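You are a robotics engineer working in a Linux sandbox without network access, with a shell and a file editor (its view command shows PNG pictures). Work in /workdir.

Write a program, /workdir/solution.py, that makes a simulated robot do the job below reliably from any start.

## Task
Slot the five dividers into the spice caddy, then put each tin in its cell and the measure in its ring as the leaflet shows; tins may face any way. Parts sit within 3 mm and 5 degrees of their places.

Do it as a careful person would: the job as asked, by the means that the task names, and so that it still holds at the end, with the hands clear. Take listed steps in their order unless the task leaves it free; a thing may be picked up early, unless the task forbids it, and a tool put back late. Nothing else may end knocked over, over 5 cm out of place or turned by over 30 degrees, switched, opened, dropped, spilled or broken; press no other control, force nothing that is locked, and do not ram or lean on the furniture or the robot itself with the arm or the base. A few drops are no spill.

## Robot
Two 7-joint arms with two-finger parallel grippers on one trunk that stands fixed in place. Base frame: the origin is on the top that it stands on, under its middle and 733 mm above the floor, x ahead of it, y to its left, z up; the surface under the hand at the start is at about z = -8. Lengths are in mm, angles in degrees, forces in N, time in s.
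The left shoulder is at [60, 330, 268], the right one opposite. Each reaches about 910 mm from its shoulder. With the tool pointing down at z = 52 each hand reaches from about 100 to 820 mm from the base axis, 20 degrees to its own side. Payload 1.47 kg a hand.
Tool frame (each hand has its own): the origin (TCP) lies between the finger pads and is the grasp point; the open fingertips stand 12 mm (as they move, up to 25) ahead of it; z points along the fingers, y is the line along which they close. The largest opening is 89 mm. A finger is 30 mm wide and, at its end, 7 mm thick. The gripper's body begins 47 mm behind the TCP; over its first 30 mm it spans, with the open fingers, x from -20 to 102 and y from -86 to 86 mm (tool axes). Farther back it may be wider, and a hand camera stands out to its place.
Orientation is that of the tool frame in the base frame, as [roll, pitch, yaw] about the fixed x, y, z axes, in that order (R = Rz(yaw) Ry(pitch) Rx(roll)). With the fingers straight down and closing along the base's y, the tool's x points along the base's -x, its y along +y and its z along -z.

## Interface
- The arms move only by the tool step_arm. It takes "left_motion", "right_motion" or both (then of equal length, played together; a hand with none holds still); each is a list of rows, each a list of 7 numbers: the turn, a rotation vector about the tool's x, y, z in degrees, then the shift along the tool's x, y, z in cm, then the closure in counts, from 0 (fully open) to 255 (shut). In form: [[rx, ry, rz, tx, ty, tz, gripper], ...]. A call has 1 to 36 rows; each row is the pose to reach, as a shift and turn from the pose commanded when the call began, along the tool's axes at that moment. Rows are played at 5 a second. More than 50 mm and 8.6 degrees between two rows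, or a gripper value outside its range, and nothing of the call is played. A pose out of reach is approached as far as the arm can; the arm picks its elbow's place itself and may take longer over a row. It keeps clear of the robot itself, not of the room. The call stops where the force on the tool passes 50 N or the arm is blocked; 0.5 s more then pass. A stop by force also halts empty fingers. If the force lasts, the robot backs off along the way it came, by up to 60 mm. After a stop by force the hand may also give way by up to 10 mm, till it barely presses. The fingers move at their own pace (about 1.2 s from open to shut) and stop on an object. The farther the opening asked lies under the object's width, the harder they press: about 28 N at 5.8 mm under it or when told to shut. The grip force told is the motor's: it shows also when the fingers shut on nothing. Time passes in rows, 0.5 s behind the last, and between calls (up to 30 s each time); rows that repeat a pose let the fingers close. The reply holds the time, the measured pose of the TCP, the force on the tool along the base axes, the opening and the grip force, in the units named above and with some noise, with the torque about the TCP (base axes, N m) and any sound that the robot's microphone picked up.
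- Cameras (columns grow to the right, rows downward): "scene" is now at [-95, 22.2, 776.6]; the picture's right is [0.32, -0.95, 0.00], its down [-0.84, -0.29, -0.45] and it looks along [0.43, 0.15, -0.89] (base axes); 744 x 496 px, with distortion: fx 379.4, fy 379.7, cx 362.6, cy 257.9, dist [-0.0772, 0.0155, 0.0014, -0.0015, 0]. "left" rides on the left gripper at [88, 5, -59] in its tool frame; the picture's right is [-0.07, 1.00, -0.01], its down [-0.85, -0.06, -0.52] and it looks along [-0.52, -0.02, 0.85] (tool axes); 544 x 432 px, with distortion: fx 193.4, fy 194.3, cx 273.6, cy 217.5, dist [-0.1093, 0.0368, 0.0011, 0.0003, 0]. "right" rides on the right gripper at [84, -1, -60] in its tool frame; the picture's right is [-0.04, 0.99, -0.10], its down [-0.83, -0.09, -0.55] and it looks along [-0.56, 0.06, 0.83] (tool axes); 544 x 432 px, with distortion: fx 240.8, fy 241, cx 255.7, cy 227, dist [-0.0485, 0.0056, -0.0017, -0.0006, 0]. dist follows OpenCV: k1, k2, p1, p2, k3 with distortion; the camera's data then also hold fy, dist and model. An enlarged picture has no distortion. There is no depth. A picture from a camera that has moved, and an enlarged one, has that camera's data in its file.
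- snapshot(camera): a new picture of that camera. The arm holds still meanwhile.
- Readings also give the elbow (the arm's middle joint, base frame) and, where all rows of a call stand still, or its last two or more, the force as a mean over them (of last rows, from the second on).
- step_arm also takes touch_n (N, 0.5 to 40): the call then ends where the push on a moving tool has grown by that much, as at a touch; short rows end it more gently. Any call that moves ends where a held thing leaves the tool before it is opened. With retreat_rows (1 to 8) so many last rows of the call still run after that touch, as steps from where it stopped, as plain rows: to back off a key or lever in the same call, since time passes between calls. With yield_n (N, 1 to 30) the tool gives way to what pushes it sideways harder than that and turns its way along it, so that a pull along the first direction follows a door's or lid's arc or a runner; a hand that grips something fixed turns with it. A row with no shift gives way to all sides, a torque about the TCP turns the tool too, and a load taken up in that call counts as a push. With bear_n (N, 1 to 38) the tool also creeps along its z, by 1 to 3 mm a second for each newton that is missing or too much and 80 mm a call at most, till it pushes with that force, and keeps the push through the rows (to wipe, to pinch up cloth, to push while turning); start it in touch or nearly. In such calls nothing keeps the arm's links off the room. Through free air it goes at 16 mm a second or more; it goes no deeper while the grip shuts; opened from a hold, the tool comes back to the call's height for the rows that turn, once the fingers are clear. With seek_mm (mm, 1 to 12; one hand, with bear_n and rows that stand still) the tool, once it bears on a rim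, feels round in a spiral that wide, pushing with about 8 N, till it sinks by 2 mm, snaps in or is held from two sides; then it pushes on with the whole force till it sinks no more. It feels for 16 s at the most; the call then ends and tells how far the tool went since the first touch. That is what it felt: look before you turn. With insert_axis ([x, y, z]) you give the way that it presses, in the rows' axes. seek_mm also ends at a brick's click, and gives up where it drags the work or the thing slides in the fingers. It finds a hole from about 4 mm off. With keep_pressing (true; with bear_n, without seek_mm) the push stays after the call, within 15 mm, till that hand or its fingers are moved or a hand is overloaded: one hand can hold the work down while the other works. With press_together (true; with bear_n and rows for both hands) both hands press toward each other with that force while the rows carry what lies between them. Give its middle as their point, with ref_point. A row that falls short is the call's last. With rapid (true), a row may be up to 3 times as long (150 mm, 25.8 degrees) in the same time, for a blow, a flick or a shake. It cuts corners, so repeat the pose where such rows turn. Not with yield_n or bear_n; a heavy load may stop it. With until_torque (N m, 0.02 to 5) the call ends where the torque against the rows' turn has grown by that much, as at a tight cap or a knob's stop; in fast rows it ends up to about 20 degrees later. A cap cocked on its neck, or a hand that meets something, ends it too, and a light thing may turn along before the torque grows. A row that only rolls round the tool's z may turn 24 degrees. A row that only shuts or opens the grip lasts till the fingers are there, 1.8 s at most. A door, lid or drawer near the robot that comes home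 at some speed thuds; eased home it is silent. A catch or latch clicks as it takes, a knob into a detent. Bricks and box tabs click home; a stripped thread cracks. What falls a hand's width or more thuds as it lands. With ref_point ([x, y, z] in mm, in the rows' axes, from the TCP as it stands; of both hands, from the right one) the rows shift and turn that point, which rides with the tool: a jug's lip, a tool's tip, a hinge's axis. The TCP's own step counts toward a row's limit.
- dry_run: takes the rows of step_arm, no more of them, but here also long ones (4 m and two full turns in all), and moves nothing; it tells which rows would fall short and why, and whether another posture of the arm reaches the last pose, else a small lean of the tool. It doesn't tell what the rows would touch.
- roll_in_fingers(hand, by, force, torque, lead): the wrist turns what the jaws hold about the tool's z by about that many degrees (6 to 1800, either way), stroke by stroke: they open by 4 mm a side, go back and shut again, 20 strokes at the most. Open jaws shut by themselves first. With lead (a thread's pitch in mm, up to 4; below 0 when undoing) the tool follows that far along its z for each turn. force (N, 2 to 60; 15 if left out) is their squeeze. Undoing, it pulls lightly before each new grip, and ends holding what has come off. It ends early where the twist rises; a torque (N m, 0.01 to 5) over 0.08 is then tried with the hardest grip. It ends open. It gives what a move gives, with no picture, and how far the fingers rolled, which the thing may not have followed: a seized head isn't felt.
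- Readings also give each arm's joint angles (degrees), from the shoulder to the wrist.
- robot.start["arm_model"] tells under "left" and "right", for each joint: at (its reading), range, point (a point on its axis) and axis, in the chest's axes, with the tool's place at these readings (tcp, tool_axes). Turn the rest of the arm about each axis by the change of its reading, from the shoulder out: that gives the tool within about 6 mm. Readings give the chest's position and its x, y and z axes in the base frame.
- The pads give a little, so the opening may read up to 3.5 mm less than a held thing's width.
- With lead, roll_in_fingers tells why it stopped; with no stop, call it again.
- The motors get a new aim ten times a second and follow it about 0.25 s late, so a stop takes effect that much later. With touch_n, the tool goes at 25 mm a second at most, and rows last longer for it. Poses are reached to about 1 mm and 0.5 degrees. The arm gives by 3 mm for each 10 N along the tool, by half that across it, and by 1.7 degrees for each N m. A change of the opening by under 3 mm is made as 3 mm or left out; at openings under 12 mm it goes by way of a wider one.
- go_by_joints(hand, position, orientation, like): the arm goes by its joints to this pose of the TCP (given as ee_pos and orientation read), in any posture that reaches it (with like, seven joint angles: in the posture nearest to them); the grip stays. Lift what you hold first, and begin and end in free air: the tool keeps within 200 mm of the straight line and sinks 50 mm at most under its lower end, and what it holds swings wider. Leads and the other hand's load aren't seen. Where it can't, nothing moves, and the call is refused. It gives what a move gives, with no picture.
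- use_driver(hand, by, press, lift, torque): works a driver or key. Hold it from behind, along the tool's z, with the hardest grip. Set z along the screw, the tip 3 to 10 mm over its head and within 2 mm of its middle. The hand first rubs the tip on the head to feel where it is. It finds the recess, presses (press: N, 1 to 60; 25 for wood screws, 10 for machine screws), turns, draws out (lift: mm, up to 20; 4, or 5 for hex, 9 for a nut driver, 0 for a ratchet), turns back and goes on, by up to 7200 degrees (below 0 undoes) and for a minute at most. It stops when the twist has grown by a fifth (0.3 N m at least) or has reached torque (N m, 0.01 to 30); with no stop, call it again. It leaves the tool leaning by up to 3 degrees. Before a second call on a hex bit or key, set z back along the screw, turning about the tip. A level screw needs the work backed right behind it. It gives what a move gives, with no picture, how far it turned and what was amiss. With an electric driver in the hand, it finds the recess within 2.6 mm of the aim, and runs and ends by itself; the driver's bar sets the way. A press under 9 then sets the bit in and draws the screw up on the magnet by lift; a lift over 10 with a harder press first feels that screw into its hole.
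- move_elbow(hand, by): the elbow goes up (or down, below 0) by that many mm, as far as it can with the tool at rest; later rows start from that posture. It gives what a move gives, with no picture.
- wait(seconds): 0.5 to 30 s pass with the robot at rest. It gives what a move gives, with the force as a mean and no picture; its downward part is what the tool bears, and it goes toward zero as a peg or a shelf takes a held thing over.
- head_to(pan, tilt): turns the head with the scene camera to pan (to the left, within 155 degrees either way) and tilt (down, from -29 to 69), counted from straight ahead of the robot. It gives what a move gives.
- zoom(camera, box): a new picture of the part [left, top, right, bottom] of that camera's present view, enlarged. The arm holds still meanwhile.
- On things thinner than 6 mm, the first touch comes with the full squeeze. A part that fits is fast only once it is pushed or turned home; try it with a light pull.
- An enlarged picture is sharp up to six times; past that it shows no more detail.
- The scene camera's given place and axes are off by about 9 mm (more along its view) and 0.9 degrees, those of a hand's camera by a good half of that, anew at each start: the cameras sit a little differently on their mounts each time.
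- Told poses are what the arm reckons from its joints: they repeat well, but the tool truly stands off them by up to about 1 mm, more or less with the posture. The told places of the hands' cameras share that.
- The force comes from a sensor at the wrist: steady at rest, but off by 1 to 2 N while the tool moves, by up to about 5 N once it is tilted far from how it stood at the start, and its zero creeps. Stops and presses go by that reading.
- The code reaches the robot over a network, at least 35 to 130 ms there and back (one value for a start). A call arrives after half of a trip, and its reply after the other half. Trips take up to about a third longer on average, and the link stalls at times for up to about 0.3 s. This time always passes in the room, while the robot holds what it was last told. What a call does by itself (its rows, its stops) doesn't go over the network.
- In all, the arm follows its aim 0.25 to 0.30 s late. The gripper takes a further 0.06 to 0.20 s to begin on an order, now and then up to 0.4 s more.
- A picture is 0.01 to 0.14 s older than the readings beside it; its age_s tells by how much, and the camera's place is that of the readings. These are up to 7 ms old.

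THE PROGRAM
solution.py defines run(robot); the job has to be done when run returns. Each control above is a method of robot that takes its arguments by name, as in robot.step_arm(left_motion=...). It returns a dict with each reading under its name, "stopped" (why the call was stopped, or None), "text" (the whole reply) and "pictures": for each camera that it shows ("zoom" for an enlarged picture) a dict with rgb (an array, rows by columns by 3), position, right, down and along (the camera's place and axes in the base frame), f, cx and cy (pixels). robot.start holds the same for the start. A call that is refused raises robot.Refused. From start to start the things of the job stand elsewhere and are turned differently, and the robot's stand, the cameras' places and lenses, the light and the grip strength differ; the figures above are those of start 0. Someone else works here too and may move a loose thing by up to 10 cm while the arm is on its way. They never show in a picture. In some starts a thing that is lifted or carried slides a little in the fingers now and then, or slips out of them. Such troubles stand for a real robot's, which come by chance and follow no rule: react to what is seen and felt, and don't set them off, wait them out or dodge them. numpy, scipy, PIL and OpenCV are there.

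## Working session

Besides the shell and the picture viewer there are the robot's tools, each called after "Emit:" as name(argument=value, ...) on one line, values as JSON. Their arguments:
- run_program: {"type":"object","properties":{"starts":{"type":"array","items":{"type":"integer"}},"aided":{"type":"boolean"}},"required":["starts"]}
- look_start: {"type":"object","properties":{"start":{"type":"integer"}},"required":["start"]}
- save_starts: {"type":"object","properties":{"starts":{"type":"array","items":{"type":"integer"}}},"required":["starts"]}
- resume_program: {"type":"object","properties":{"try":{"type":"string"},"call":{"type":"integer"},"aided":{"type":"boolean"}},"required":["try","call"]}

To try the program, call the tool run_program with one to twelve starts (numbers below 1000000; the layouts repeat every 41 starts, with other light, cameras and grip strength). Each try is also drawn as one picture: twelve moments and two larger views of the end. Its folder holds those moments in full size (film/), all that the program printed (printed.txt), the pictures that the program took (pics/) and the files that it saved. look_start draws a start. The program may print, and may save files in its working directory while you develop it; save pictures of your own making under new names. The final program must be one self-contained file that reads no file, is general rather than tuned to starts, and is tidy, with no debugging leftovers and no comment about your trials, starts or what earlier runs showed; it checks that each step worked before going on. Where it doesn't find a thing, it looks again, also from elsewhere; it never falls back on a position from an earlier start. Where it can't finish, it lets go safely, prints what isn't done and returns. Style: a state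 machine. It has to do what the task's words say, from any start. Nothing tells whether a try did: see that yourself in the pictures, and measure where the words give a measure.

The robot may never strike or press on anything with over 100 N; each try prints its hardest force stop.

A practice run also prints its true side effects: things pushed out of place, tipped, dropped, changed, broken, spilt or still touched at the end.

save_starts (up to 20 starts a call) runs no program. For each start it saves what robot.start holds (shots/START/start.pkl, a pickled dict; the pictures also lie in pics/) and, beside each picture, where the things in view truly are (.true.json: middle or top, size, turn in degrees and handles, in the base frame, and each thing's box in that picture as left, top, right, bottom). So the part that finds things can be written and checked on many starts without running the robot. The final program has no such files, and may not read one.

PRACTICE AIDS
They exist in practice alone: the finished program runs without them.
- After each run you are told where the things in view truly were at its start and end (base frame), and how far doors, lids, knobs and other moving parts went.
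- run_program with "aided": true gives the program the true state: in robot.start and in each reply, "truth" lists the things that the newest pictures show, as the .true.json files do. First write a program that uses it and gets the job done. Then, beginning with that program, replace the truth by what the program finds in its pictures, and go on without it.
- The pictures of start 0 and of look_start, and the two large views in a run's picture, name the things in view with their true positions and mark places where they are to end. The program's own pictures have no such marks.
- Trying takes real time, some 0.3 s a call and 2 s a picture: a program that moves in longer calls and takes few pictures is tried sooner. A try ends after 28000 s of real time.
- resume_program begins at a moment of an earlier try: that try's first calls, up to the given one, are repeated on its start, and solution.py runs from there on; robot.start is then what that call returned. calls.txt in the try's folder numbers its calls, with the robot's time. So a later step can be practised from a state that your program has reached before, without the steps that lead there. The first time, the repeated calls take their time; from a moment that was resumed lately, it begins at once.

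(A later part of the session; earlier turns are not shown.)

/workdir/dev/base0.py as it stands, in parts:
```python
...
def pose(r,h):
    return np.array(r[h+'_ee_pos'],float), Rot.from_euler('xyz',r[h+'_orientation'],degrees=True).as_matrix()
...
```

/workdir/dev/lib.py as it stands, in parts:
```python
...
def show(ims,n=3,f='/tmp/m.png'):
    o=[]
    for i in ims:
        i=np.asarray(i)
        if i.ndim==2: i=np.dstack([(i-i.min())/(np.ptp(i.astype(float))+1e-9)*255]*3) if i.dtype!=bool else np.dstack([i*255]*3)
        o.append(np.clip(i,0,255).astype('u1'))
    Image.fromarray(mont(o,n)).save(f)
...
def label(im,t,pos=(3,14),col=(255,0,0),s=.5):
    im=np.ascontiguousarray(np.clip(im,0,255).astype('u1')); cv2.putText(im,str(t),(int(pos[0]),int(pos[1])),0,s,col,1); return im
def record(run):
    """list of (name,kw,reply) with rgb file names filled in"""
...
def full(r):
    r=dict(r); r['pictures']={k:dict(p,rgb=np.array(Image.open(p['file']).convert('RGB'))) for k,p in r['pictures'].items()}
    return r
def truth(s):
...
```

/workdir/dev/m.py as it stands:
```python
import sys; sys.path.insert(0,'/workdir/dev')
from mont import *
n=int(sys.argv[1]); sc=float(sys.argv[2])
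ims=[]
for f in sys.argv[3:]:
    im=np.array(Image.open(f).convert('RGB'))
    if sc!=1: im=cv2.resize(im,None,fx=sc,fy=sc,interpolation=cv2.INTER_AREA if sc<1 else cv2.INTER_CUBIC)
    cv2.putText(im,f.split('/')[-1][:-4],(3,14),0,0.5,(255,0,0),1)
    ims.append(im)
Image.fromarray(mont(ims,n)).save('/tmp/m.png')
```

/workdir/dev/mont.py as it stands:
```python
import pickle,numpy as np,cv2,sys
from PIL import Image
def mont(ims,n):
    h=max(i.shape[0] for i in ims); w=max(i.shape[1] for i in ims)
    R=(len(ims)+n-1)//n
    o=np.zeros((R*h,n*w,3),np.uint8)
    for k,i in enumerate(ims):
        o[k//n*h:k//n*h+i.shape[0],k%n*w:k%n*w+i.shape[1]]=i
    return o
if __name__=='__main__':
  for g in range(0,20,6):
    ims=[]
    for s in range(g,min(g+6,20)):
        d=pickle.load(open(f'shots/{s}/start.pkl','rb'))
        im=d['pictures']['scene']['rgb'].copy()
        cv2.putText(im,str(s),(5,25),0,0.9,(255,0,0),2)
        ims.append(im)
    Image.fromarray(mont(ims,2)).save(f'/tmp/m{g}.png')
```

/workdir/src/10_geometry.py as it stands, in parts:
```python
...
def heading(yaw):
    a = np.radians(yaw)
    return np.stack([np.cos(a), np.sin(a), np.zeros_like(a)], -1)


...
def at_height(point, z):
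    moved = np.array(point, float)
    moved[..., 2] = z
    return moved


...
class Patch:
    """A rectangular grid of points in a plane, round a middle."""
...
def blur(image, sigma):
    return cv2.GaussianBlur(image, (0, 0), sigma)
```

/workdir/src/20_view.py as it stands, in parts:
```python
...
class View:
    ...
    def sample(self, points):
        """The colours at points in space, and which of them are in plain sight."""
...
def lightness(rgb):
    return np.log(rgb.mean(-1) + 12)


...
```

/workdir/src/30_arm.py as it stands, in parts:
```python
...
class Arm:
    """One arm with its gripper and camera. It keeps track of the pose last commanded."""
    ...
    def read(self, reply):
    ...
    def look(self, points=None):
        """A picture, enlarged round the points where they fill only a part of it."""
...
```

Emit:
run_program(starts=[1,3,4,8,10,13,16,22,28,29,30,37])

```text
start 1: the program ran to its end; ended at 36 s after 22 calls; force stops 0; side effects: none; picture: runs/007_start1/film.png
truly, at the start (base frame, mm): bamboo spice caddy middle [310.0, 263.0, 17.0], turned 153.0 degrees; long caddy divider middle [490.0, 679.0, 16.0], turned 165.0 degrees; long caddy divider middle [491.0, 613.0, 16.0], turned 167.0 degrees; short caddy divider middle [466.0, 589.0, 16.0], turned 165.0 degrees; short caddy divider middle [453.0, 544.0, 16.0], turned 165.0 degrees; short caddy divider middle [429.0, 518.0, 16.0], turned 165.0 degrees; caraway tin middle [411.0, -61.0, 31.0], turned 108.0 degrees; cayenne tin middle [330.0, -142.0, 31.0], turned 58.0 degrees; cinnamon tin middle [355.0, 7.0, 31.0], turned -178.0 degrees; fennel tin middle [108.0, 98.0, 27.0], turned 179.0 degrees; garlic tin middle [393.0, -169.0, 31.0],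 turned -153.0 degrees; juniper tin middle [292.0, 41.0, 31.0], turned -150.0 degrees; oregano tin middle [339.0, -57.0, 31.0], turned -37.0 degrees; paprika tin middle [430.0, 1.0, 31.0], turned -10.0 degrees; poppy tin middle [240.0, -47.0, 31.0], turned -57.0 degrees; sumac tin middle [243.0, -136.0, 31.0], turned -154.0 degrees
truly, at the end (base frame, mm): bamboo spice caddy middle [310.0, 263.0, 17.0], turned 153.0 degrees; long caddy divider middle [490.0, 679.0, 16.0], turned 165.0 degrees; long caddy divider middle [491.0, 613.0, 16.0], turned 167.0 degrees; short caddy divider middle [466.0, 589.0, 16.0], turned 165.0 degrees; short caddy divider middle [453.0, 544.0, 16.0], turned 165.0 degrees; short caddy divider middle [429.0, 518.0, 16.0], turned 165.0 degrees; caraway tin middle [411.0, -61.0, 31.0], turned 108.0 degrees; cayenne tin middle [330.0, -142.0, 31.0], turned 58.0 degrees; cinnamon tin middle [355.0, 7.0, 31.0], turned -178.0 degrees; fennel tin middle [108.0, 98.0, 27.0], turned 179.0 degrees; garlic tin middle [393.0, -169.0, 31.0], turned -153.0 degrees; juniper tin middle [292.0, 41.0, 31.0], turned -150.0 degrees; nigella tin middle [49.0, -106.0, 27.0], turned 150.0 degrees; oregano tin middle [339.0, -57.0, 31.0], turned -37.0 degrees; paprika tin middle [430.0, 1.0, 31.0], turned -10.0 degrees; poppy tin middle [240.0, -47.0, 31.0], turned -57.0 degrees

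start 3: the program ran to its end; ended at 42 s after 22 calls; force stops 0; side effects: none; picture: runs/007_start3/film.png
truly, at the start (base frame, mm): bamboo spice caddy middle [320.0, 39.0, 12.0], turned 152.0 degrees; long caddy divider middle [274.0, 436.0, 11.0], turned 177.0 degrees; long caddy divider middle [288.0, 374.0, 11.0], turned -177.0 degrees; short caddy divider middle [277.0, 346.0, 11.0], turned -175.0 degrees; short caddy divider middle [313.0, 308.0, 11.0], turned -165.0 degrees; short caddy divider middle [311.0, 270.0, 11.0], turned -170.0 degrees; caraway tin middle [395.0, -409.0, 25.0], turned 25.0 degrees; cayenne tin middle [291.0, -257.0, 25.0], turned 135.0 degrees; cinnamon tin middle [512.0, -178.0, 25.0], turned -20.0 degrees; fennel tin middle [380.0, -210.0, 25.0], turned 9.0 degrees; garlic tin middle [454.0, -272.0, 25.0], turned -142.0 degrees; juniper tin middle [179.0, -241.0, 20.0], turned -175.0 degrees; nigella tin middle [460.0, -375.0, 25.0], turned -151.0 degrees; oregano tin middle [325.0, -387.0, 25.0], turned -145.0 degrees; paprika tin middle [448.0, -213.0, 25.0], turned -132.0 degrees; poppy tin middle [546.0, -320.0, 25.0], turned -167.0 degrees
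truly, at the end (base frame, mm): bamboo spice caddy middle [320.0, 39.0, 12.0], turned 152.0 degrees; long caddy divider middle [274.0, 436.0, 11.0], turned 177.0 degrees; long caddy divider middle [288.0, 374.0, 11.0], turned -177.0 degrees; short caddy divider middle [277.0, 346.0, 11.0], turned -175.0 degrees; short caddy divider middle [313.0, 308.0, 11.0], turned -165.0 degrees; short caddy divider middle [311.0, 270.0, 11.0], turned -170.0 degrees; caraway tin middle [395.0, -409.0, 25.0], turned 25.0 degrees; cayenne tin middle [291.0, -257.0, 25.0], turned 135.0 degrees; cinnamon tin middle [512.0, -178.0, 25.0], turned -20.0 degrees; fennel tin middle [380.0, -210.0, 25.0], turned 9.0 degrees; garlic tin middle [454.0, -272.0, 25.0], turned -142.0 degrees; juniper tin middle [179.0, -241.0, 20.0], turned -175.0 degrees; nigella tin middle [460.0, -375.0, 25.0], turned -151.0 degrees; oregano tin middle [325.0, -387.0, 25.0], turned -145.0 degrees; paprika tin middle [448.0, -213.0, 25.0], turned -132.0 degrees; poppy tin middle [546.0, -320.0, 25.0], turned -167.0 degrees

start 4: the program ran to its end; ended at 40 s after 22 calls; force stops 0; side effects: none; picture: runs/007_start4/film.png
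truly, at the start (base frame, mm): bamboo spice caddy middle [567.0, -75.0, -159.0], turned -16.0 degrees; long caddy divider middle [507.0, -461.0, -160.0], turned 175.0 degrees; long caddy divider middle [511.0, -415.0, -160.0], turned 175.0 degrees; short caddy divider middle [515.0, -369.0, -160.0], turned 175.0 degrees; short caddy divider middle [519.0, -323.0, -160.0], turned 175.0 degrees; short caddy divider middle [523.0, -276.0, -160.0], turned 175.0 degrees; caraway tin middle [523.0, 297.0, -146.0], turned 66.0 degrees; cayenne tin middle [803.0, 358.0, -149.0], turned -17.0 degrees; cinnamon tin middle [463.0, 215.0, -146.0], turned 74.0 degrees; fennel tin middle [608.0, 286.0, -146.0], turned 51.0 degrees; garlic tin middle [460.0, 400.0, -142.0], turned -23.0 degrees; juniper tin middle [632.0, 195.0, -146.0], turned -80.0 degrees; nigella tin middle [615.0, 369.0, -146.0], turned 52.0 degrees; oregano tin middle [546.0, 397.0, -146.0], turned 137.0 degrees; paprika tin middle [677.0, 280.0, -146.0], turned 76.0 degrees; poppy tin middle [447.0, 298.0, -141.0], turned 170.0 degrees
truly, at the end (base frame, mm): bamboo spice caddy middle [567.0, -75.0, -159.0], turned -16.0 degrees; long caddy divider middle [507.0, -461.0, -160.0], turned 175.0 degrees; long caddy divider middle [511.0, -415.0, -160.0], turned 175.0 degrees; short caddy divider middle [515.0, -369.0, -160.0], turned 175.0 degrees; short caddy divider middle [519.0, -323.0, -160.0], turned 175.0 degrees; short caddy divider middle [523.0, -276.0, -160.0], turned 175.0 degrees; caraway tin middle [523.0, 297.0, -146.0], turned 66.0 degrees; cayenne tin middle [803.0, 358.0, -149.0], turned -17.0 degrees; cinnamon tin middle [463.0, 215.0, -146.0], turned 74.0 degrees; fennel tin middle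 [608.0, 286.0, -146.0], turned 51.0 degrees; garlic tin middle [460.0, 400.0, -142.0], turned -23.0 degrees; juniper tin middle [632.0, 195.0, -146.0], turned -80.0 degrees; nigella tin middle [615.0, 369.0, -146.0], turned 52.0 degrees; oregano tin middle [546.0, 397.0, -146.0], turned 137.0 degrees; paprika tin middle [677.0, 280.0, -146.0], turned 76.0 degrees; poppy tin middle [447.0, 298.0, -141.0], turned 170.0 degrees

start 8: the program ran to its end; ended at 38 s after 22 calls; force stops 0; side effects: none; picture: runs/007_start8/film.png
truly, at the start (base frame, mm): bamboo spice caddy middle [618.0, 18.0, -158.0], turned 166.0 degrees; long caddy divider middle [504.0, -407.0, -159.0], turned -9.0 degrees; long caddy divider middle [523.0, -383.0, -159.0], turned 171.0 degrees; short caddy divider middle [519.0, -314.0, -159.0], turned 5.0 degrees; short caddy divider middle [526.0, -268.0, -159.0], turned -9.0 degrees; short caddy divider middle [560.0, -216.0, -159.0], turned 7.0 degrees; caraway tin middle [683.0, 429.0, -145.0], turned -105.0 degrees; cayenne tin middle [820.0, 440.0, -149.0], turned 18.0 degrees; cinnamon tin middle [629.0, 266.0, -145.0], turned -63.0 degrees; fennel tin middle [721.0, 251.0, -141.0], turned 101.0 degrees; garlic tin middle [576.0, 347.0, -145.0], turned 60.0 degrees; juniper tin middle [848.0, 359.0, -149.0], turned -96.0 degrees; nigella tin middle [492.0, 260.0, -145.0], turned 70.0 degrees; oregano tin middle [570.0, 288.0, -145.0], turned -62.0 degrees; paprika tin middle [822.0, 228.0, -149.0], turned -64.0 degrees; poppy tin middle [568.0, 415.0, -145.0], turned 45.0 degrees
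truly, at the end (base frame, mm): bamboo spice caddy middle [618.0, 18.0, -158.0], turned 166.0 degrees; long caddy divider middle [504.0, -407.0, -159.0], turned -9.0 degrees; long caddy divider middle [523.0, -383.0, -159.0], turned 171.0 degrees; short caddy divider middle [519.0, -314.0, -159.0], turned 5.0 degrees; short caddy divider middle [526.0, -268.0, -159.0], turned -9.0 degrees; short caddy divider middle [560.0, -216.0, -159.0], turned 7.0 degrees; caraway tin middle [683.0, 429.0, -145.0], turned -105.0 degrees; cayenne tin middle [820.0, 440.0, -149.0], turned 18.0 degrees; cinnamon tin middle [629.0, 266.0, -145.0], turned -63.0 degrees; fennel tin middle [721.0, 251.0, -141.0], turned 101.0 degrees; garlic tin middle [576.0, 347.0, -145.0], turned 60.0 degrees; juniper tin middle [848.0, 359.0, -149.0], turned -96.0 degrees; nigella tin middle [492.0, 260.0, -145.0], turned 70.0 degrees; oregano tin middle [570.0, 288.0, -145.0], turned -62.0 degrees; paprika tin middle [822.0, 228.0, -149.0], turned -64.0 degrees; poppy tin middle [568.0, 415.0, -145.0], turned 45.0 degrees

start 10: the program ran to its end; ended at 41 s after 22 calls; force stops 0; side effects: none; picture: runs/007_start10/film.png
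truly, at the start (base frame, mm): bamboo spice caddy middle [585.0, -37.0, -163.0], turned 77.0 degrees; long caddy divider middle [469.0, -449.0, -163.0], turned 165.0 degrees; long caddy divider middle [480.0, -408.0, -163.0], turned 165.0 degrees; short caddy divider middle [491.0, -368.0, -163.0], turned 165.0 degrees; short caddy divider middle [502.0, -327.0, -163.0], turned 165.0 degrees; short caddy divider middle [513.0, -287.0, -163.0], turned 165.0 degrees; caraway tin middle [545.0, 296.0, -150.0], turned 46.0 degrees; cayenne tin middle [704.0, 346.0, -150.0], turned 93.0 degrees; cinnamon tin middle [460.0, 233.0, -150.0], turned 70.0 degrees; fennel tin middle [619.0, 284.0, -150.0], turned 47.0 degrees; garlic tin middle [485.0, 382.0, -150.0], turned 94.0 degrees; juniper tin middle [680.0, 197.0, -150.0], turned 71.0 degrees; nigella tin middle [631.0, 358.0, -150.0], turned 48.0 degrees; oregano tin middle [554.0, 363.0, -156.0], turned -16.0 degrees; paprika tin middle [692.0, 272.0, -150.0], turned 72.0 degrees; poppy tin middle [472.0, 308.0, -150.0], turned 49.0 degrees
truly, at the end (base frame, mm): bamboo spice caddy middle [585.0, -37.0, -163.0], turned 77.0 degrees; long caddy divider middle [469.0, -449.0, -163.0], turned 165.0 degrees; long caddy divider middle [480.0, -408.0, -163.0], turned 165.0 degrees; short caddy divider middle [491.0, -368.0, -163.0], turned 165.0 degrees; short caddy divider middle [502.0, -327.0, -163.0], turned 165.0 degrees; short caddy divider middle [513.0, -287.0, -163.0], turned 165.0 degrees; caraway tin middle [545.0, 296.0, -150.0], turned 46.0 degrees; cayenne tin middle [704.0, 346.0, -150.0], turned 93.0 degrees; cinnamon tin middle [460.0, 233.0, -150.0], turned 70.0 degrees; fennel tin middle [619.0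, 284.0, -150.0], turned 47.0 degrees; garlic tin middle [485.0, 382.0, -150.0], turned 94.0 degrees; juniper tin middle [680.0, 197.0, -150.0], turned 71.0 degrees; nigella tin middle [631.0, 358.0, -150.0], turned 48.0 degrees; oregano tin middle [554.0, 363.0, -156.0], turned -16.0 degrees; paprika tin middle [692.0, 272.0, -150.0], turned 72.0 degrees; poppy tin middle [472.0, 308.0, -150.0], turned 49.0 degrees

start 13: the program ran to its end; ended at 38 s after 22 calls; force stops 0; side effects: none; picture: runs/007_start13/film.png
truly, at the start (base frame, mm): bamboo spice caddy middle [275.0, 112.0, 12.0], turned -171.0 degrees; long caddy divider middle [302.0, 549.0, 11.0], turned 179.0 degrees; long caddy divider middle [302.0, 506.0, 11.0], turned 179.0 degrees; short caddy divider middle [301.0, 462.0, 11.0], turned 179.0 degrees; short caddy divider middle [304.0, 425.0, 11.0], turned -176.0 degrees; short caddy divider middle [292.0, 392.0, 11.0], turned -175.0 degrees; caraway tin middle [195.0, -361.0, 33.0], turned 49.0 degrees; cayenne tin middle [302.0, -296.0, 25.0], turned -95.0 degrees; cinnamon tin middle [430.0, -143.0, 25.0], turned -141.0 degrees; fennel tin middle [216.0, -127.0, 25.0], turned -49.0 degrees; garlic tin middle [299.0, -153.0, 25.0], turned 59.0 degrees; juniper tin middle [40.0, -219.0, 21.0], turned 45.0 degrees; nigella tin middle [382.0, -211.0, 25.0], turned 72.0 degrees; oregano tin middle [460.0, -312.0, 25.0], turned 77.0 degrees; paprika tin middle [228.0, -234.0, 25.0], turned -97.0 degrees; poppy tin middle [312.0, -217.0, 25.0], turned -11.0 degrees
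truly, at the end (base frame, mm): bamboo spice caddy middle [275.0, 112.0, 12.0], turned -171.0 degrees; long caddy divider middle [302.0, 549.0, 11.0], turned 179.0 degrees; long caddy divider middle [302.0, 506.0, 11.0], turned 179.0 degrees; short caddy divider middle [301.0, 462.0, 11.0], turned 179.0 degrees; short caddy divider middle [304.0, 425.0, 11.0], turned -176.0 degrees; short caddy divider middle [292.0, 392.0, 11.0], turned -175.0 degrees; caraway tin middle [195.0, -361.0, 33.0], turned 49.0 degrees; cayenne tin middle [302.0, -296.0, 25.0], turned -95.0 degrees; cinnamon tin middle [430.0, -143.0, 25.0], turned -141.0 degrees; fennel tin middle [216.0, -127.0, 25.0], turned -49.0 degrees; garlic tin middle [299.0, -153.0, 25.0], turned 59.0 degrees; juniper tin middle [40.0, -219.0, 21.0], turned 45.0 degrees; nigella tin middle [382.0, -211.0, 25.0], turned 72.0 degrees; oregano tin middle [460.0, -312.0, 25.0], turned 77.0 degrees; paprika tin middle [228.0, -234.0, 25.0], turned -97.0 degrees; poppy tin middle [312.0, -217.0, 25.0], turned -11.0 degrees

start 16: the program ran to its end; ended at 40 s after 22 calls; force stops 0; side effects: none; picture: runs/007_start16/film.png
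truly, at the start (base frame, mm): bamboo spice caddy middle [237.0, 103.0, 15.0], turned 156.0 degrees; long caddy divider middle [318.0, 485.0, 14.0], turned 172.0 degrees; long caddy divider middle [306.0, 459.0, 14.0], turned -7.0 degrees; short caddy divider middle [301.0, 415.0, 14.0], turned 173.0 degrees; short caddy divider middle [295.0, 371.0, 14.0], turned 173.0 degrees; short caddy divider middle [289.0, 326.0, 14.0], turned 173.0 degrees; caraway tin middle [392.0, -361.0, 28.0], turned 2.0 degrees; cayenne tin middle [327.0, -350.0, 28.0], turned -79.0 degrees; cinnamon tin middle [168.0, -279.0, 28.0], turned 57.0 degrees; fennel tin middle [341.0, -259.0, 28.0], turned -133.0 degrees; garlic tin middle [399.0, -271.0, 28.0], turned 114.0 degrees; juniper tin middle [332.0, -169.0, 28.0], turned -151.0 degrees; nigella tin middle [240.0, -336.0, 28.0], turned 0.0 degrees; oregano tin middle [256.0, -191.0, 28.0], turned -2.0 degrees; paprika tin middle [76.0, -217.0, 23.0], turned 124.0 degrees; poppy tin middle [394.0, -174.0, 28.0], turned -145.0 degrees
truly, at the end (base frame, mm): bamboo spice caddy middle [237.0, 103.0, 15.0], turned 156.0 degrees; long caddy divider middle [318.0, 485.0, 14.0], turned 172.0 degrees; long caddy divider middle [306.0, 459.0, 14.0], turned -7.0 degrees; short caddy divider middle [301.0, 415.0, 14.0], turned 173.0 degrees; short caddy divider middle [295.0, 371.0, 14.0], turned 173.0 degrees; short caddy divider middle [289.0, 326.0, 14.0], turned 173.0 degrees; caraway tin middle [392.0, -361.0, 28.0], turned 2.0 degrees; cayenne tin middle [327.0, -350.0, 28.0], turned -79.0 degrees; cinnamon tin middle [168.0, -279.0, 28.0], turned 57.0 degrees; fennel tin middle [341.0, -259.0, 28.0], turned -133.0 degrees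; garlic tin middle [399.0, -271.0, 28.0], turned 114.0 degrees; juniper tin middle [332.0, -169.0, 28.0], turned -151.0 degrees; nigella tin middle [240.0, -336.0, 28.0], turned 0.0 degrees; oregano tin middle [256.0, -191.0, 28.0], turned -2.0 degrees; paprika tin middle [76.0, -217.0, 23.0], turned 124.0 degrees; poppy tin middle [394.0, -174.0, 28.0], turned -145.0 degrees

start 22: the program ran to its end; ended at 38 s after 22 calls; force stops 0; side effects: none; picture: runs/007_start22/film.png
truly, at the start (base frame, mm): bamboo spice caddy middle [303.0, 211.0, 10.0], turned -82.0 degrees; long caddy divider middle [294.0, 661.0, 9.0], turned 173.0 degrees; long caddy divider middle [307.0, 617.0, 9.0], turned 6.0 degrees; short caddy divider middle [312.0, 571.0, 9.0], turned -174.0 degrees; short caddy divider middle [317.0, 526.0, 9.0], turned -174.0 degrees; short caddy divider middle [341.0, 477.0, 9.0], turned 171.0 degrees; caraway tin middle [391.0, -187.0, 23.0], turned -132.0 degrees; cayenne tin middle [127.0, -220.0, 19.0], turned 154.0 degrees; cinnamon tin middle [335.0, -133.0, 23.0], turned -4.0 degrees; fennel tin middle [473.0, -176.0, 23.0], turned 64.0 degrees; garlic tin middle [435.0, -15.0, 23.0], turned 97.0 degrees; juniper tin middle [130.0, -53.0, 19.0], turned 140.0 degrees; nigella tin middle [374.0, -18.0, 23.0], turned 88.0 degrees; oregano tin middle [273.0, -114.0, 23.0], turned -169.0 degrees; paprika tin middle [143.0, -136.0, 19.0], turned -162.0 degrees; poppy tin middle [456.0, -114.0, 23.0], turned -99.0 degrees
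truly, at the end (base frame, mm): bamboo spice caddy middle [303.0, 211.0, 10.0], turned -82.0 degrees; long caddy divider middle [294.0, 661.0, 9.0], turned 173.0 degrees; long caddy divider middle [307.0, 617.0, 9.0], turned 6.0 degrees; short caddy divider middle [312.0, 571.0, 9.0], turned -174.0 degrees; short caddy divider middle [317.0, 526.0, 9.0], turned -174.0 degrees; short caddy divider middle [341.0, 477.0, 9.0], turned 171.0 degrees; caraway tin middle [391.0, -187.0, 23.0], turned -132.0 degrees; cayenne tin middle [127.0, -220.0, 19.0], turned 154.0 degrees; cinnamon tin middle [335.0, -133.0, 23.0], turned -4.0 degrees; fennel tin middle [473.0, -176.0, 23.0], turned 64.0 degrees; garlic tin middle [435.0, -15.0, 23.0], turned 97.0 degrees; juniper tin middle [130.0, -53.0, 19.0], turned 140.0 degrees; nigella tin middle [374.0, -18.0, 23.0], turned 88.0 degrees; oregano tin middle [273.0, -114.0, 23.0], turned -169.0 degrees; paprika tin middle [143.0, -136.0, 19.0], turned -162.0 degrees; poppy tin middle [456.0, -114.0, 23.0], turned -99.0 degrees

start 28: the program ran to its end; ended at 40 s after 22 calls; force stops 0; side effects: none; picture: runs/007_start28/film.png
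truly, at the start (base frame, mm): bamboo spice caddy middle [584.0, 38.0, -156.0], turned -21.0 degrees; long caddy divider middle [492.0, -413.0, -157.0], turned 172.0 degrees; long caddy divider middle [496.0, -367.0, -157.0], turned -21.0 degrees; short caddy divider middle [512.0, -325.0, -157.0], turned -21.0 degrees; short caddy divider middle [528.0, -282.0, -157.0], turned -21.0 degrees; short caddy divider middle [555.0, -236.0, -157.0], turned 164.0 degrees; caraway tin middle [512.0, 418.0, -143.0], turned -178.0 degrees; cayenne tin middle [732.0, 450.0, -139.0], turned 1.0 degrees; cinnamon tin middle [489.0, 277.0, -143.0], turned 75.0 degrees; fennel tin middle [798.0, 219.0, -147.0], turned 92.0 degrees; garlic tin middle [565.0, 370.0, -143.0], turned -22.0 degrees; juniper tin middle [744.0, 332.0, -136.0], turned -127.0 degrees; nigella tin middle [818.0, 385.0, -147.0], turned -129.0 degrees; oregano tin middle [571.0, 440.0, -143.0], turned 100.0 degrees; paprika tin middle [851.0, 288.0, -147.0], turned -62.0 degrees; poppy tin middle [495.0, 361.0, -143.0], turned 54.0 degrees
truly, at the end (base frame, mm): bamboo spice caddy middle [584.0, 38.0, -156.0], turned -21.0 degrees; long caddy divider middle [492.0, -413.0, -157.0], turned 172.0 degrees; long caddy divider middle [496.0, -367.0, -157.0], turned -21.0 degrees; short caddy divider middle [512.0, -325.0, -157.0], turned -21.0 degrees; short caddy divider middle [528.0, -282.0, -157.0], turned -21.0 degrees; short caddy divider middle [555.0, -236.0, -157.0], turned 164.0 degrees; caraway tin middle [512.0, 418.0, -143.0], turned -178.0 degrees; cayenne tin middle [732.0, 450.0, -139.0], turned 1.0 degrees; cinnamon tin middle [489.0, 277.0, -143.0], turned 75.0 degrees; fennel tin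 middle [798.0, 219.0, -147.0], turned 92.0 degrees; garlic tin middle [565.0, 370.0, -143.0], turned -22.0 degrees; juniper tin middle [744.0, 332.0, -136.0], turned -127.0 degrees; nigella tin middle [818.0, 385.0, -147.0], turned -129.0 degrees; oregano tin middle [571.0, 440.0, -143.0], turned 100.0 degrees; paprika tin middle [851.0, 288.0, -147.0], turned -62.0 degrees; poppy tin middle [495.0, 361.0, -143.0], turned 54.0 degrees

start 29: the program ran to its end; ended at 38 s after 22 calls; force stops 0; side effects: none; picture: runs/007_start29/film.png
truly, at the start (base frame, mm): bamboo spice caddy middle [578.0, 81.0, -160.0], turned 176.0 degrees; long caddy divider middle [652.0, -225.0, -161.0], turned 84.0 degrees; long caddy divider middle [607.0, -243.0, -161.0], turned 95.0 degrees; short caddy divider middle [543.0, -234.0, -161.0], turned 93.0 degrees; short caddy divider middle [511.0, -237.0, -161.0], turned 95.0 degrees; short caddy divider middle [464.0, -241.0, -161.0], turned 95.0 degrees; caraway tin middle [530.0, 363.0, -147.0], turned 173.0 degrees; cayenne tin middle [607.0, 622.0, -151.0], turned 43.0 degrees; cinnamon tin middle [615.0, 385.0, -147.0], turned 156.0 degrees; fennel tin middle [770.0, 379.0, -151.0], turned 44.0 degrees; garlic tin middle [528.0, 513.0, -147.0], turned -91.0 degrees; juniper tin middle [698.0, 349.0, -151.0], turned -3.0 degrees; nigella tin middle [395.0, 309.0, -147.0], turned -168.0 degrees; oregano tin middle [445.0, 499.0, -147.0], turned -11.0 degrees; paprika tin middle [364.0, 478.0, -147.0], turned -145.0 degrees; poppy tin middle [444.0, 396.0, -147.0], turned -93.0 degrees
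truly, at the end (base frame, mm): bamboo spice caddy middle [578.0, 81.0, -160.0], turned 176.0 degrees; long caddy divider middle [652.0, -225.0, -161.0], turned 84.0 degrees; long caddy divider middle [607.0, -243.0, -161.0], turned 95.0 degrees; short caddy divider middle [543.0, -234.0, -161.0], turned 93.0 degrees; short caddy divider middle [511.0, -237.0, -161.0], turned 95.0 degrees; short caddy divider middle [464.0, -241.0, -161.0], turned 95.0 degrees; caraway tin middle [530.0, 363.0, -147.0], turned 173.0 degrees; cayenne tin middle [607.0, 622.0, -151.0], turned 43.0 degrees; cinnamon tin middle [615.0, 385.0, -147.0], turned 156.0 degrees; fennel tin middle [770.0, 379.0, -151.0], turned 44.0 degrees; garlic tin middle [528.0, 513.0, -147.0], turned -91.0 degrees; juniper tin middle [698.0, 349.0, -151.0], turned -3.0 degrees; nigella tin middle [395.0, 309.0, -147.0], turned -168.0 degrees; oregano tin middle [445.0, 499.0, -147.0], turned -11.0 degrees; paprika tin middle [364.0, 478.0, -147.0], turned -145.0 degrees; poppy tin middle [444.0, 396.0, -147.0], turned -93.0 degrees

start 30: the program ran to its end; ended at 39 s after 22 calls; force stops 0; side effects: none; picture: runs/007_start30/film.png
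truly, at the start (base frame, mm): bamboo spice caddy middle [589.0, -9.0, -165.0], turned -97.0 degrees; long caddy divider middle [598.0, -324.0, -166.0], turned 85.0 degrees; long caddy divider middle [558.0, -331.0, -166.0], turned 90.0 degrees; short caddy divider middle [506.0, -316.0, -166.0], turned 101.0 degrees; short caddy divider middle [459.0, -312.0, -166.0], turned 85.0 degrees; short caddy divider middle [417.0, -324.0, -166.0], turned 80.0 degrees; caraway tin middle [530.0, 393.0, -152.0], turned -47.0 degrees; cayenne tin middle [768.0, 406.0, -156.0], turned -54.0 degrees; cinnamon tin middle [500.0, 248.0, -152.0], turned 86.0 degrees; fennel tin middle [429.0, 255.0, -152.0], turned -19.0 degrees; garlic tin middle [673.0, 323.0, -152.0], turned -5.0 degrees; juniper tin middle [748.0, 292.0, -156.0], turned 116.0 degrees; nigella tin middle [454.0, 426.0, -152.0], turned 110.0 degrees; oregano tin middle [523.0, 326.0, -152.0], turned -133.0 degrees; paprika tin middle [435.0, 333.0, -152.0], turned -46.0 degrees; poppy tin middle [627.0, 416.0, -152.0], turned 31.0 degrees
truly, at the end (base frame, mm): bamboo spice caddy middle [589.0, -9.0, -165.0], turned -97.0 degrees; long caddy divider middle [598.0, -324.0, -166.0], turned 85.0 degrees; long caddy divider middle [558.0, -331.0, -166.0], turned 90.0 degrees; short caddy divider middle [506.0, -316.0, -166.0], turned 101.0 degrees; short caddy divider middle [459.0, -312.0, -166.0], turned 85.0 degrees; short caddy divider middle [417.0, -324.0, -166.0], turned 80.0 degrees; caraway tin middle [530.0, 393.0, -152.0], turned -47.0 degrees; cayenne tin middle [768.0, 406.0, -156.0], turned -54.0 degrees; cinnamon tin middle [500.0, 248.0, -152.0], turned 86.0 degrees; fennel tin middle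 [429.0, 255.0, -152.0], turned -19.0 degrees; garlic tin middle [673.0, 323.0, -152.0], turned -5.0 degrees; juniper tin middle [748.0, 292.0, -156.0], turned 116.0 degrees; nigella tin middle [454.0, 426.0, -152.0], turned 110.0 degrees; oregano tin middle [523.0, 326.0, -152.0], turned -133.0 degrees; paprika tin middle [435.0, 333.0, -152.0], turned -46.0 degrees; poppy tin middle [627.0, 416.0, -152.0], turned 31.0 degrees

start 37: the program ran to its end; ended at 39 s after 22 calls; force stops 0; side effects: none; picture: runs/007_start37/film.png
truly, at the start (base frame, mm): bamboo spice caddy middle [650.0, -93.0, -164.0], turned -170.0 degrees; long caddy divider middle [685.0, -565.0, -165.0], turned 7.0 degrees; long caddy divider middle [679.0, -519.0, -165.0], turned -162.0 degrees; short caddy divider middle [664.0, -451.0, -165.0], turned 6.0 degrees; short caddy divider middle [668.0, -426.0, -165.0], turned 7.0 degrees; short caddy divider middle [674.0, -386.0, -165.0], turned 2.0 degrees; caraway tin middle [510.0, 261.0, -151.0], turned 36.0 degrees; cayenne tin middle [511.0, 111.0, -151.0], turned -90.0 degrees; cinnamon tin middle [453.0, 106.0, -151.0], turned -36.0 degrees; fennel tin middle [640.0, 203.0, -151.0], turned -48.0 degrees; garlic tin middle [397.0, 253.0, -151.0], turned 60.0 degrees; juniper tin middle [752.0, 275.0, -155.0], turned -46.0 degrees; nigella tin middle [565.0, 281.0, -151.0], turned 73.0 degrees; oregano tin middle [583.0, 192.0, -151.0], turned 115.0 degrees; paprika tin middle [523.0, 174.0, -151.0], turned -54.0 degrees; poppy tin middle [619.0, 313.0, -151.0], turned -12.0 degrees
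truly, at the end (base frame, mm): bamboo spice caddy middle [650.0, -93.0, -164.0], turned -170.0 degrees; long caddy divider middle [685.0, -565.0, -165.0], turned 7.0 degrees; long caddy divider middle [679.0, -519.0, -165.0], turned -162.0 degrees; short caddy divider middle [664.0, -451.0, -165.0], turned 6.0 degrees; short caddy divider middle [668.0, -426.0, -165.0], turned 7.0 degrees; short caddy divider middle [674.0, -386.0, -165.0], turned 2.0 degrees; caraway tin middle [510.0, 261.0, -151.0], turned 36.0 degrees; cayenne tin middle [511.0, 111.0, -151.0], turned -90.0 degrees; cinnamon tin middle [453.0, 106.0, -151.0], turned -36.0 degrees; fennel tin middle [640.0, 203.0, -151.0], turned -48.0 degrees; garlic tin middle [397.0, 253.0, -151.0], turned 60.0 degrees; juniper tin middle [752.0, 275.0, -155.0], turned -46.0 degrees; nigella tin middle [565.0, 281.0, -151.0], turned 73.0 degrees; oregano tin middle [583.0, 192.0, -151.0], turned 115.0 degrees; paprika tin middle [523.0, 174.0, -151.0], turned -54.0 degrees; poppy tin middle [619.0, 313.0, -151.0], turned -12.0 degrees
```

```bash
cd /workdir && cat runs/007_start1/log.txt; python3 dev/m.py 4 0.9 $(ls runs/007_start13/pics/*.png | tail -8) $(ls runs/007_start28/pics/*.png | tail -8)
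```

```text
[2 5s] [330.  600.3 379.9  44.8  10.    0.1] [-44.7 -26.2  -0.2 119.9  -0.1  76.4  -0.1]
[4 10s] [ 329.5 -599.8  379.9  -45.2   10.    -0. ] [-45.  -26.4   0.  120.   -0.1  76.4   0.2]
[5 12s] [398.64 544.13 349.97  15.25  28.     0.  ] [398.7 543.8 350.   15.4  27.8   0.2] [-31.5 -35.7  -4.1 138.5   8.5  51.1 -23.7]
[7 14s] [596.27 328.2  349.97  -0.    28.     0.  ] [596.6 328.  350.2  -0.   28.2  -0. ] [-20.3 -10.1  19.2 117.7   5.1  43.7  -3.3]
[9 16s] [547.14  89.8  349.97 -12.42  28.     0.  ] [547.   89.3 349.5 -12.5  28.1   0.2] [-12.7  -9.9  38.7 115.6  -1.2  44.8  15.3]
[11 19s] [291.3   74.07 344.17 -22.49  35.     0.  ] [291.1  74.9 343.6 -22.6  34.8   0.1] [ 15.  -61.1  30.7 150.1  21.4  53.    9. ]
[13 23s] [329.6 600.8 379.7  45.    9.9   0.1] [-28.9 -26.9 -12.1 119.7  -6.6  76.9   5.8]
[14 25s] [ 402.87 -544.07  350.03  -15.26   28.      0.  ] [ 402.9 -544.1  349.7  -15.5   27.7    0.2] [-31.5 -34.8  -4.  137.9   9.   51.  -23.9]
[16 27s] [ 600.34 -327.04  350.03   -0.     28.      0.  ] [ 600.2 -326.9  349.8   -0.3   27.9    0. ] [-20.6  -9.1  19.7 116.7   4.4  44.   -2.5]
[18 30s] [550.87 -87.78 350.03  12.41  28.     0.  ] [550.7 -87.5 350.   12.4  28.   -0.1] [-13.3  -8.8  39.5 114.6  -2.   45.1  16. ]
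[20 32s] [294.58 -71.45 344.72  22.48  35.     0.  ] [294.8 -72.2 344.5  22.5  35.   -0.1] [ 14.6 -60.2  31.  149.7  21.3  52.2   9.1]
[22 36s] [ 329.6 -600.2  380.2  -45.    10.2   -0.1] [-27.3 -27.4 -13.2 119.9  -7.2  76.7   6.5]
[22 36s] real 43.18 cpu 0.11
```

View /tmp/m.png

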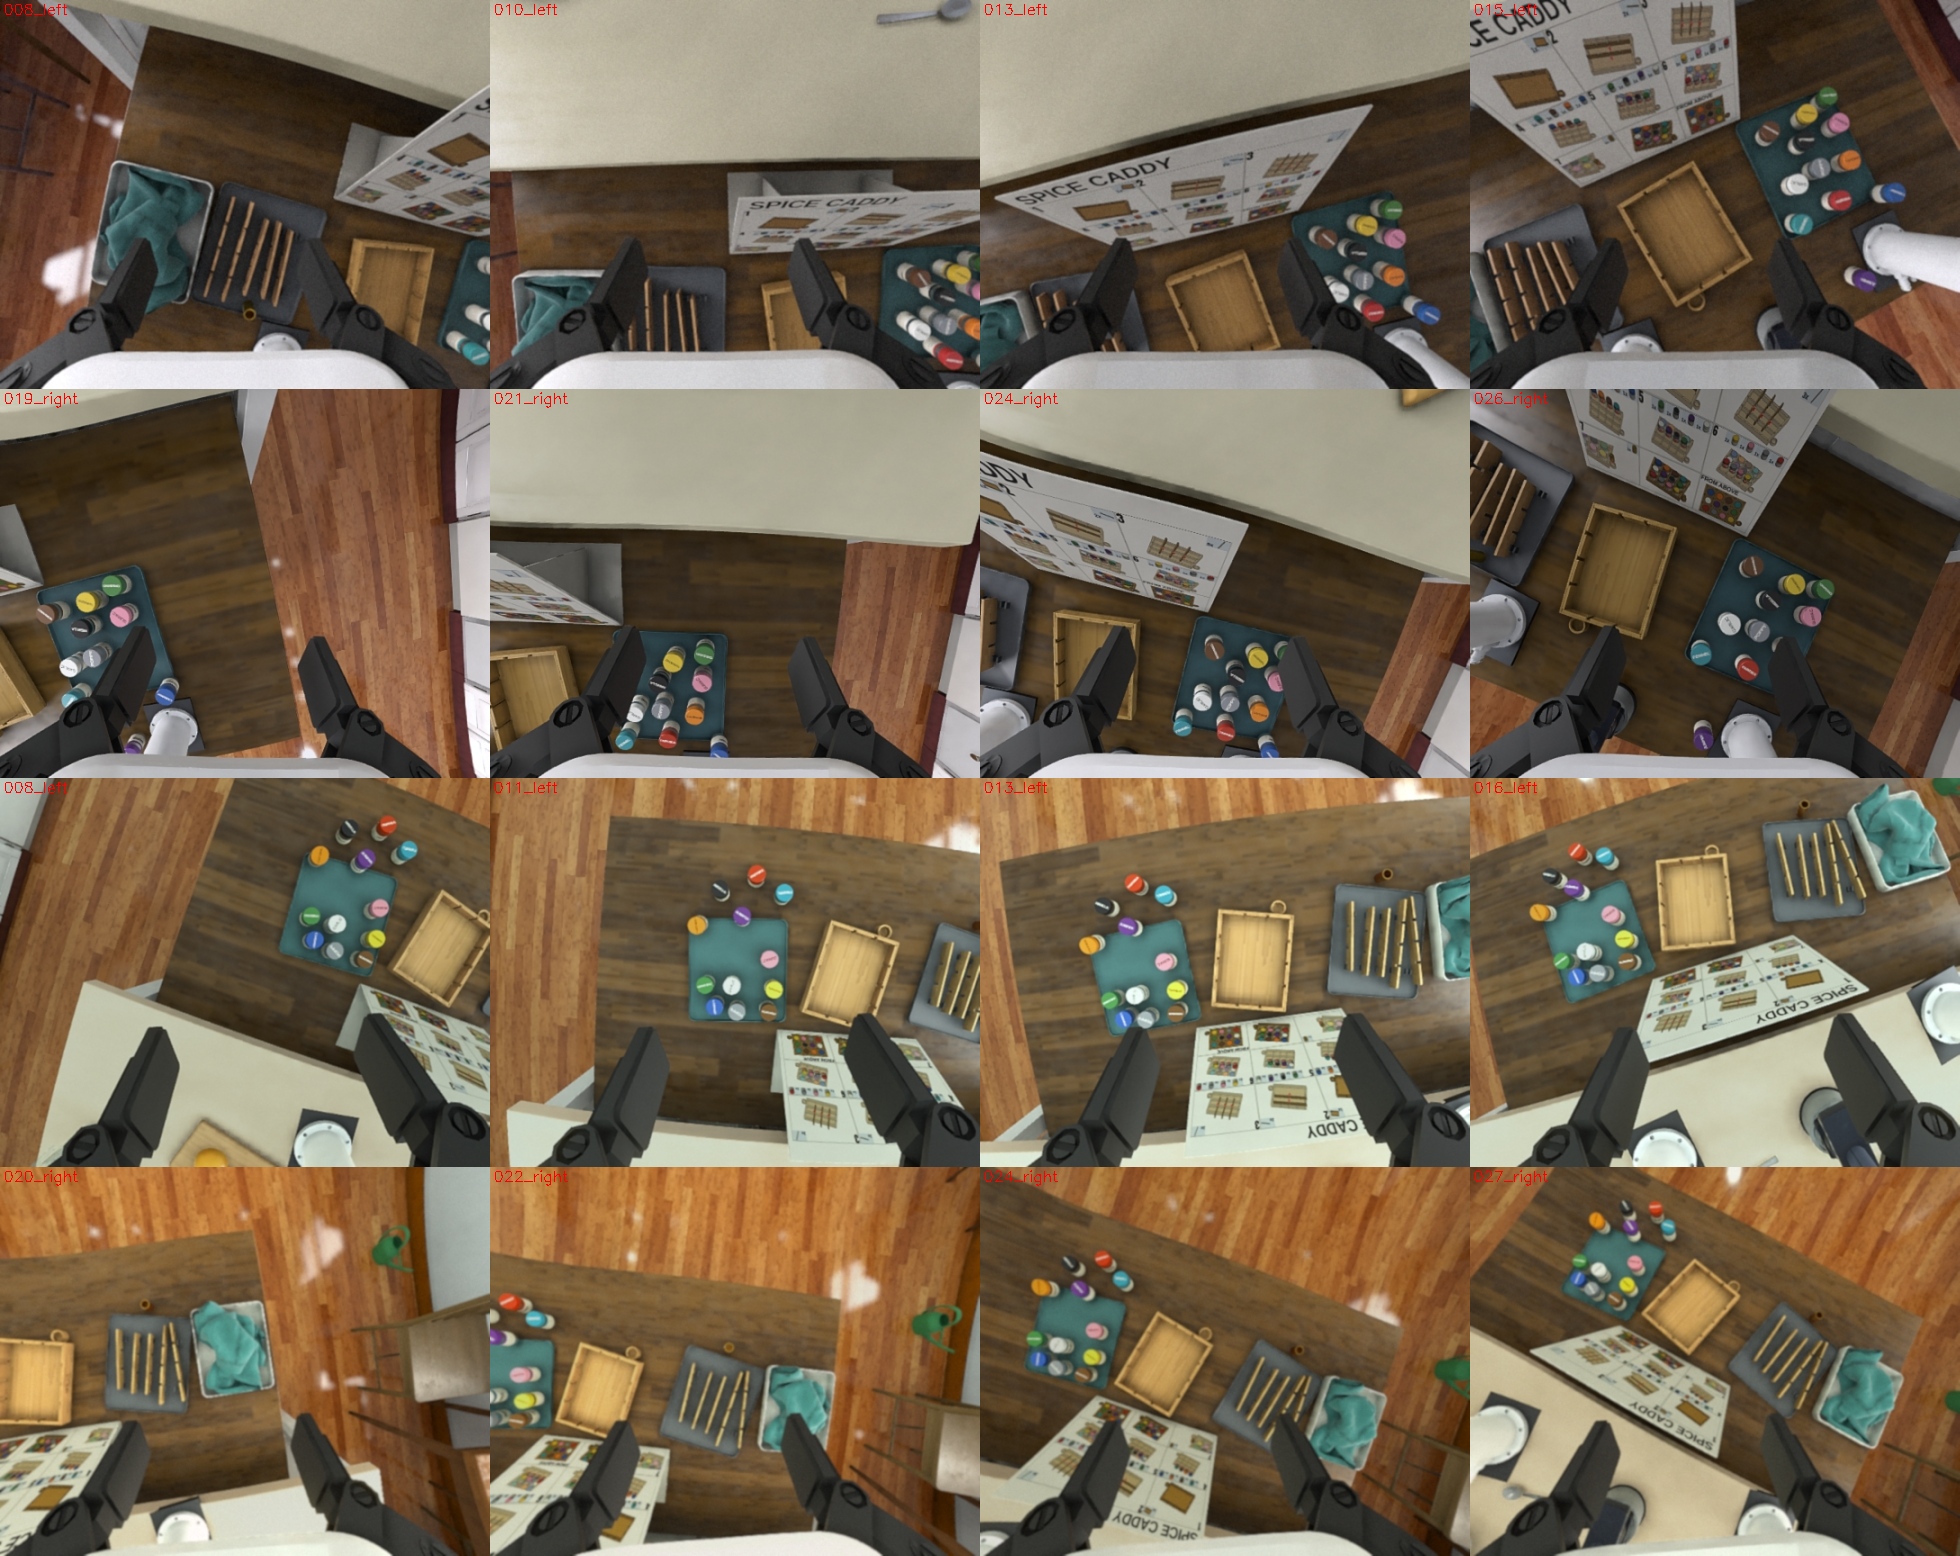

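```bash
cd /workdir && cat >> dev/lib.py <<'E'
class Fake:
    class Refused(Exception): pass
def views_of(run,mounts=None):
    """arms and the hand views of a recorded run; each view has .side .pose .call .opening"""
    R=record(run); r=Fake(); r.start=full(R[0][2]); arms={s:Arm(r,s) for s in('left','right')}; V=[]; n=0
    for name,kw,rep in R[1:]:
        if not isinstance(rep,dict): continue
        n+=1
        for s,a in arms.items():
            if s+'_ee_pos' in rep: a.read(rep)
        if name in('snapshot','zoom') and kw['camera'] in arms:
            a=arms[kw['camera']]; V.append(Lazy(a,rep,n,name))
    return arms,V
class Lazy:
    def __init__(s,a,rep,n,name): s.arm=a; s.side=a.side; s.pose=a.pose.copy(); s.opening=a.opening; s.rep=rep; s.call=n; s.name=name
    def __call__(s):
        a=s.arm; p=list(full(s.rep)['pictures'].values())[0]; a.pose,a.opening=s.pose,s.opening
        a.robot.snapshot=lambda camera:{'pictures':{camera:p}}
        v=a.look(); v.call=s.call; v.side=s.side; v.pose=s.pose; return v
def true_caddy(s):
    t=[t for t in truth(s) if t['name'].startswith('bamboo')][0]; k=t['size'][0]/300
    return at_height(t['centre']-20*k*heading(t['yaw']),t['foot_top_z'][1]),t['yaw'],k,t['foot_top_z'][0]
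S7=[1,3,4,8,10,13,16,22,28,29,30,37]
E
cat > src/40_finding.py <<'E'
# ---------------------------------------------------------------- finding things

def blend(views, points, measure):
    """The mean over the views of measure(colours) at a grid of points, and how many views saw each."""
    total, count = 0.0, 0.0
    for view in views:
        colours, seen = view.sample(points)
        seen = cv2.erode(seen.astype(np.float32), np.ones((5, 5), np.uint8))
        total, count = total + measure(colours).T * seen.T, count + seen.T
    return (total / np.maximum(count, 1)).T, count.T


def texture(colours):
    light = lightness(colours)
    detail = blur(light, 1.0) - blur(light, 4.0)
    return detail / np.sqrt(blur(detail * detail, 5.0) + 1e-4)


def find_table(views, middle):
    """The height at which the views agree best on what lies below."""
    def agreement(z):
        mean, count = blend(views, Patch(at_height(middle, z), (450, 750), 6).points, texture)
        return np.sum(np.maximum(count - 1, 0) * mean * mean)

    return max(np.arange(-300.0, 100.0, 6), key=agreement)


E
cat > /tmp/a.py <<'E'
exec(open('/workdir/dev/lib.py').read())
ims=[]
for s in S7:
    arms,L=views_of(f'007_start{s}'); V=[l() for l in L]; t=time.time()
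    z=find_table(V,[480,0,0]); print(s,z,true_caddy(s)[3],time.time()-t)
    m,c=blend(V,Patch([480,0,z+38],(750,450),2.5,(0,-1,0),(-1,0,0)).points,lambda c:c)
    ims.append(label(m,s))
show(ims,3)
E
python3 /tmp/a.py
```

```text
1 6.0 -3.0 1.4631025791168213
3 0.0 -6.0 1.5150277614593506
4 -162.0 -178.0 1.5058403015136719
8 -150.0 -178.0 1.3835551738739014
10 -168.0 -180.0 1.3888180255889893
13 -6.0 -6.0 1.3954100608825684
16 -6.0 -4.0 1.4514923095703125
22 -6.0 -9.0 1.5020523071289062
28 -168.0 -175.0 1.3916075229644775
29 -168.0 -180.0 1.3492841720581055
30 -174.0 -185.0 1.4228780269622803
37 -168.0 -184.0 1.424933910369873
```

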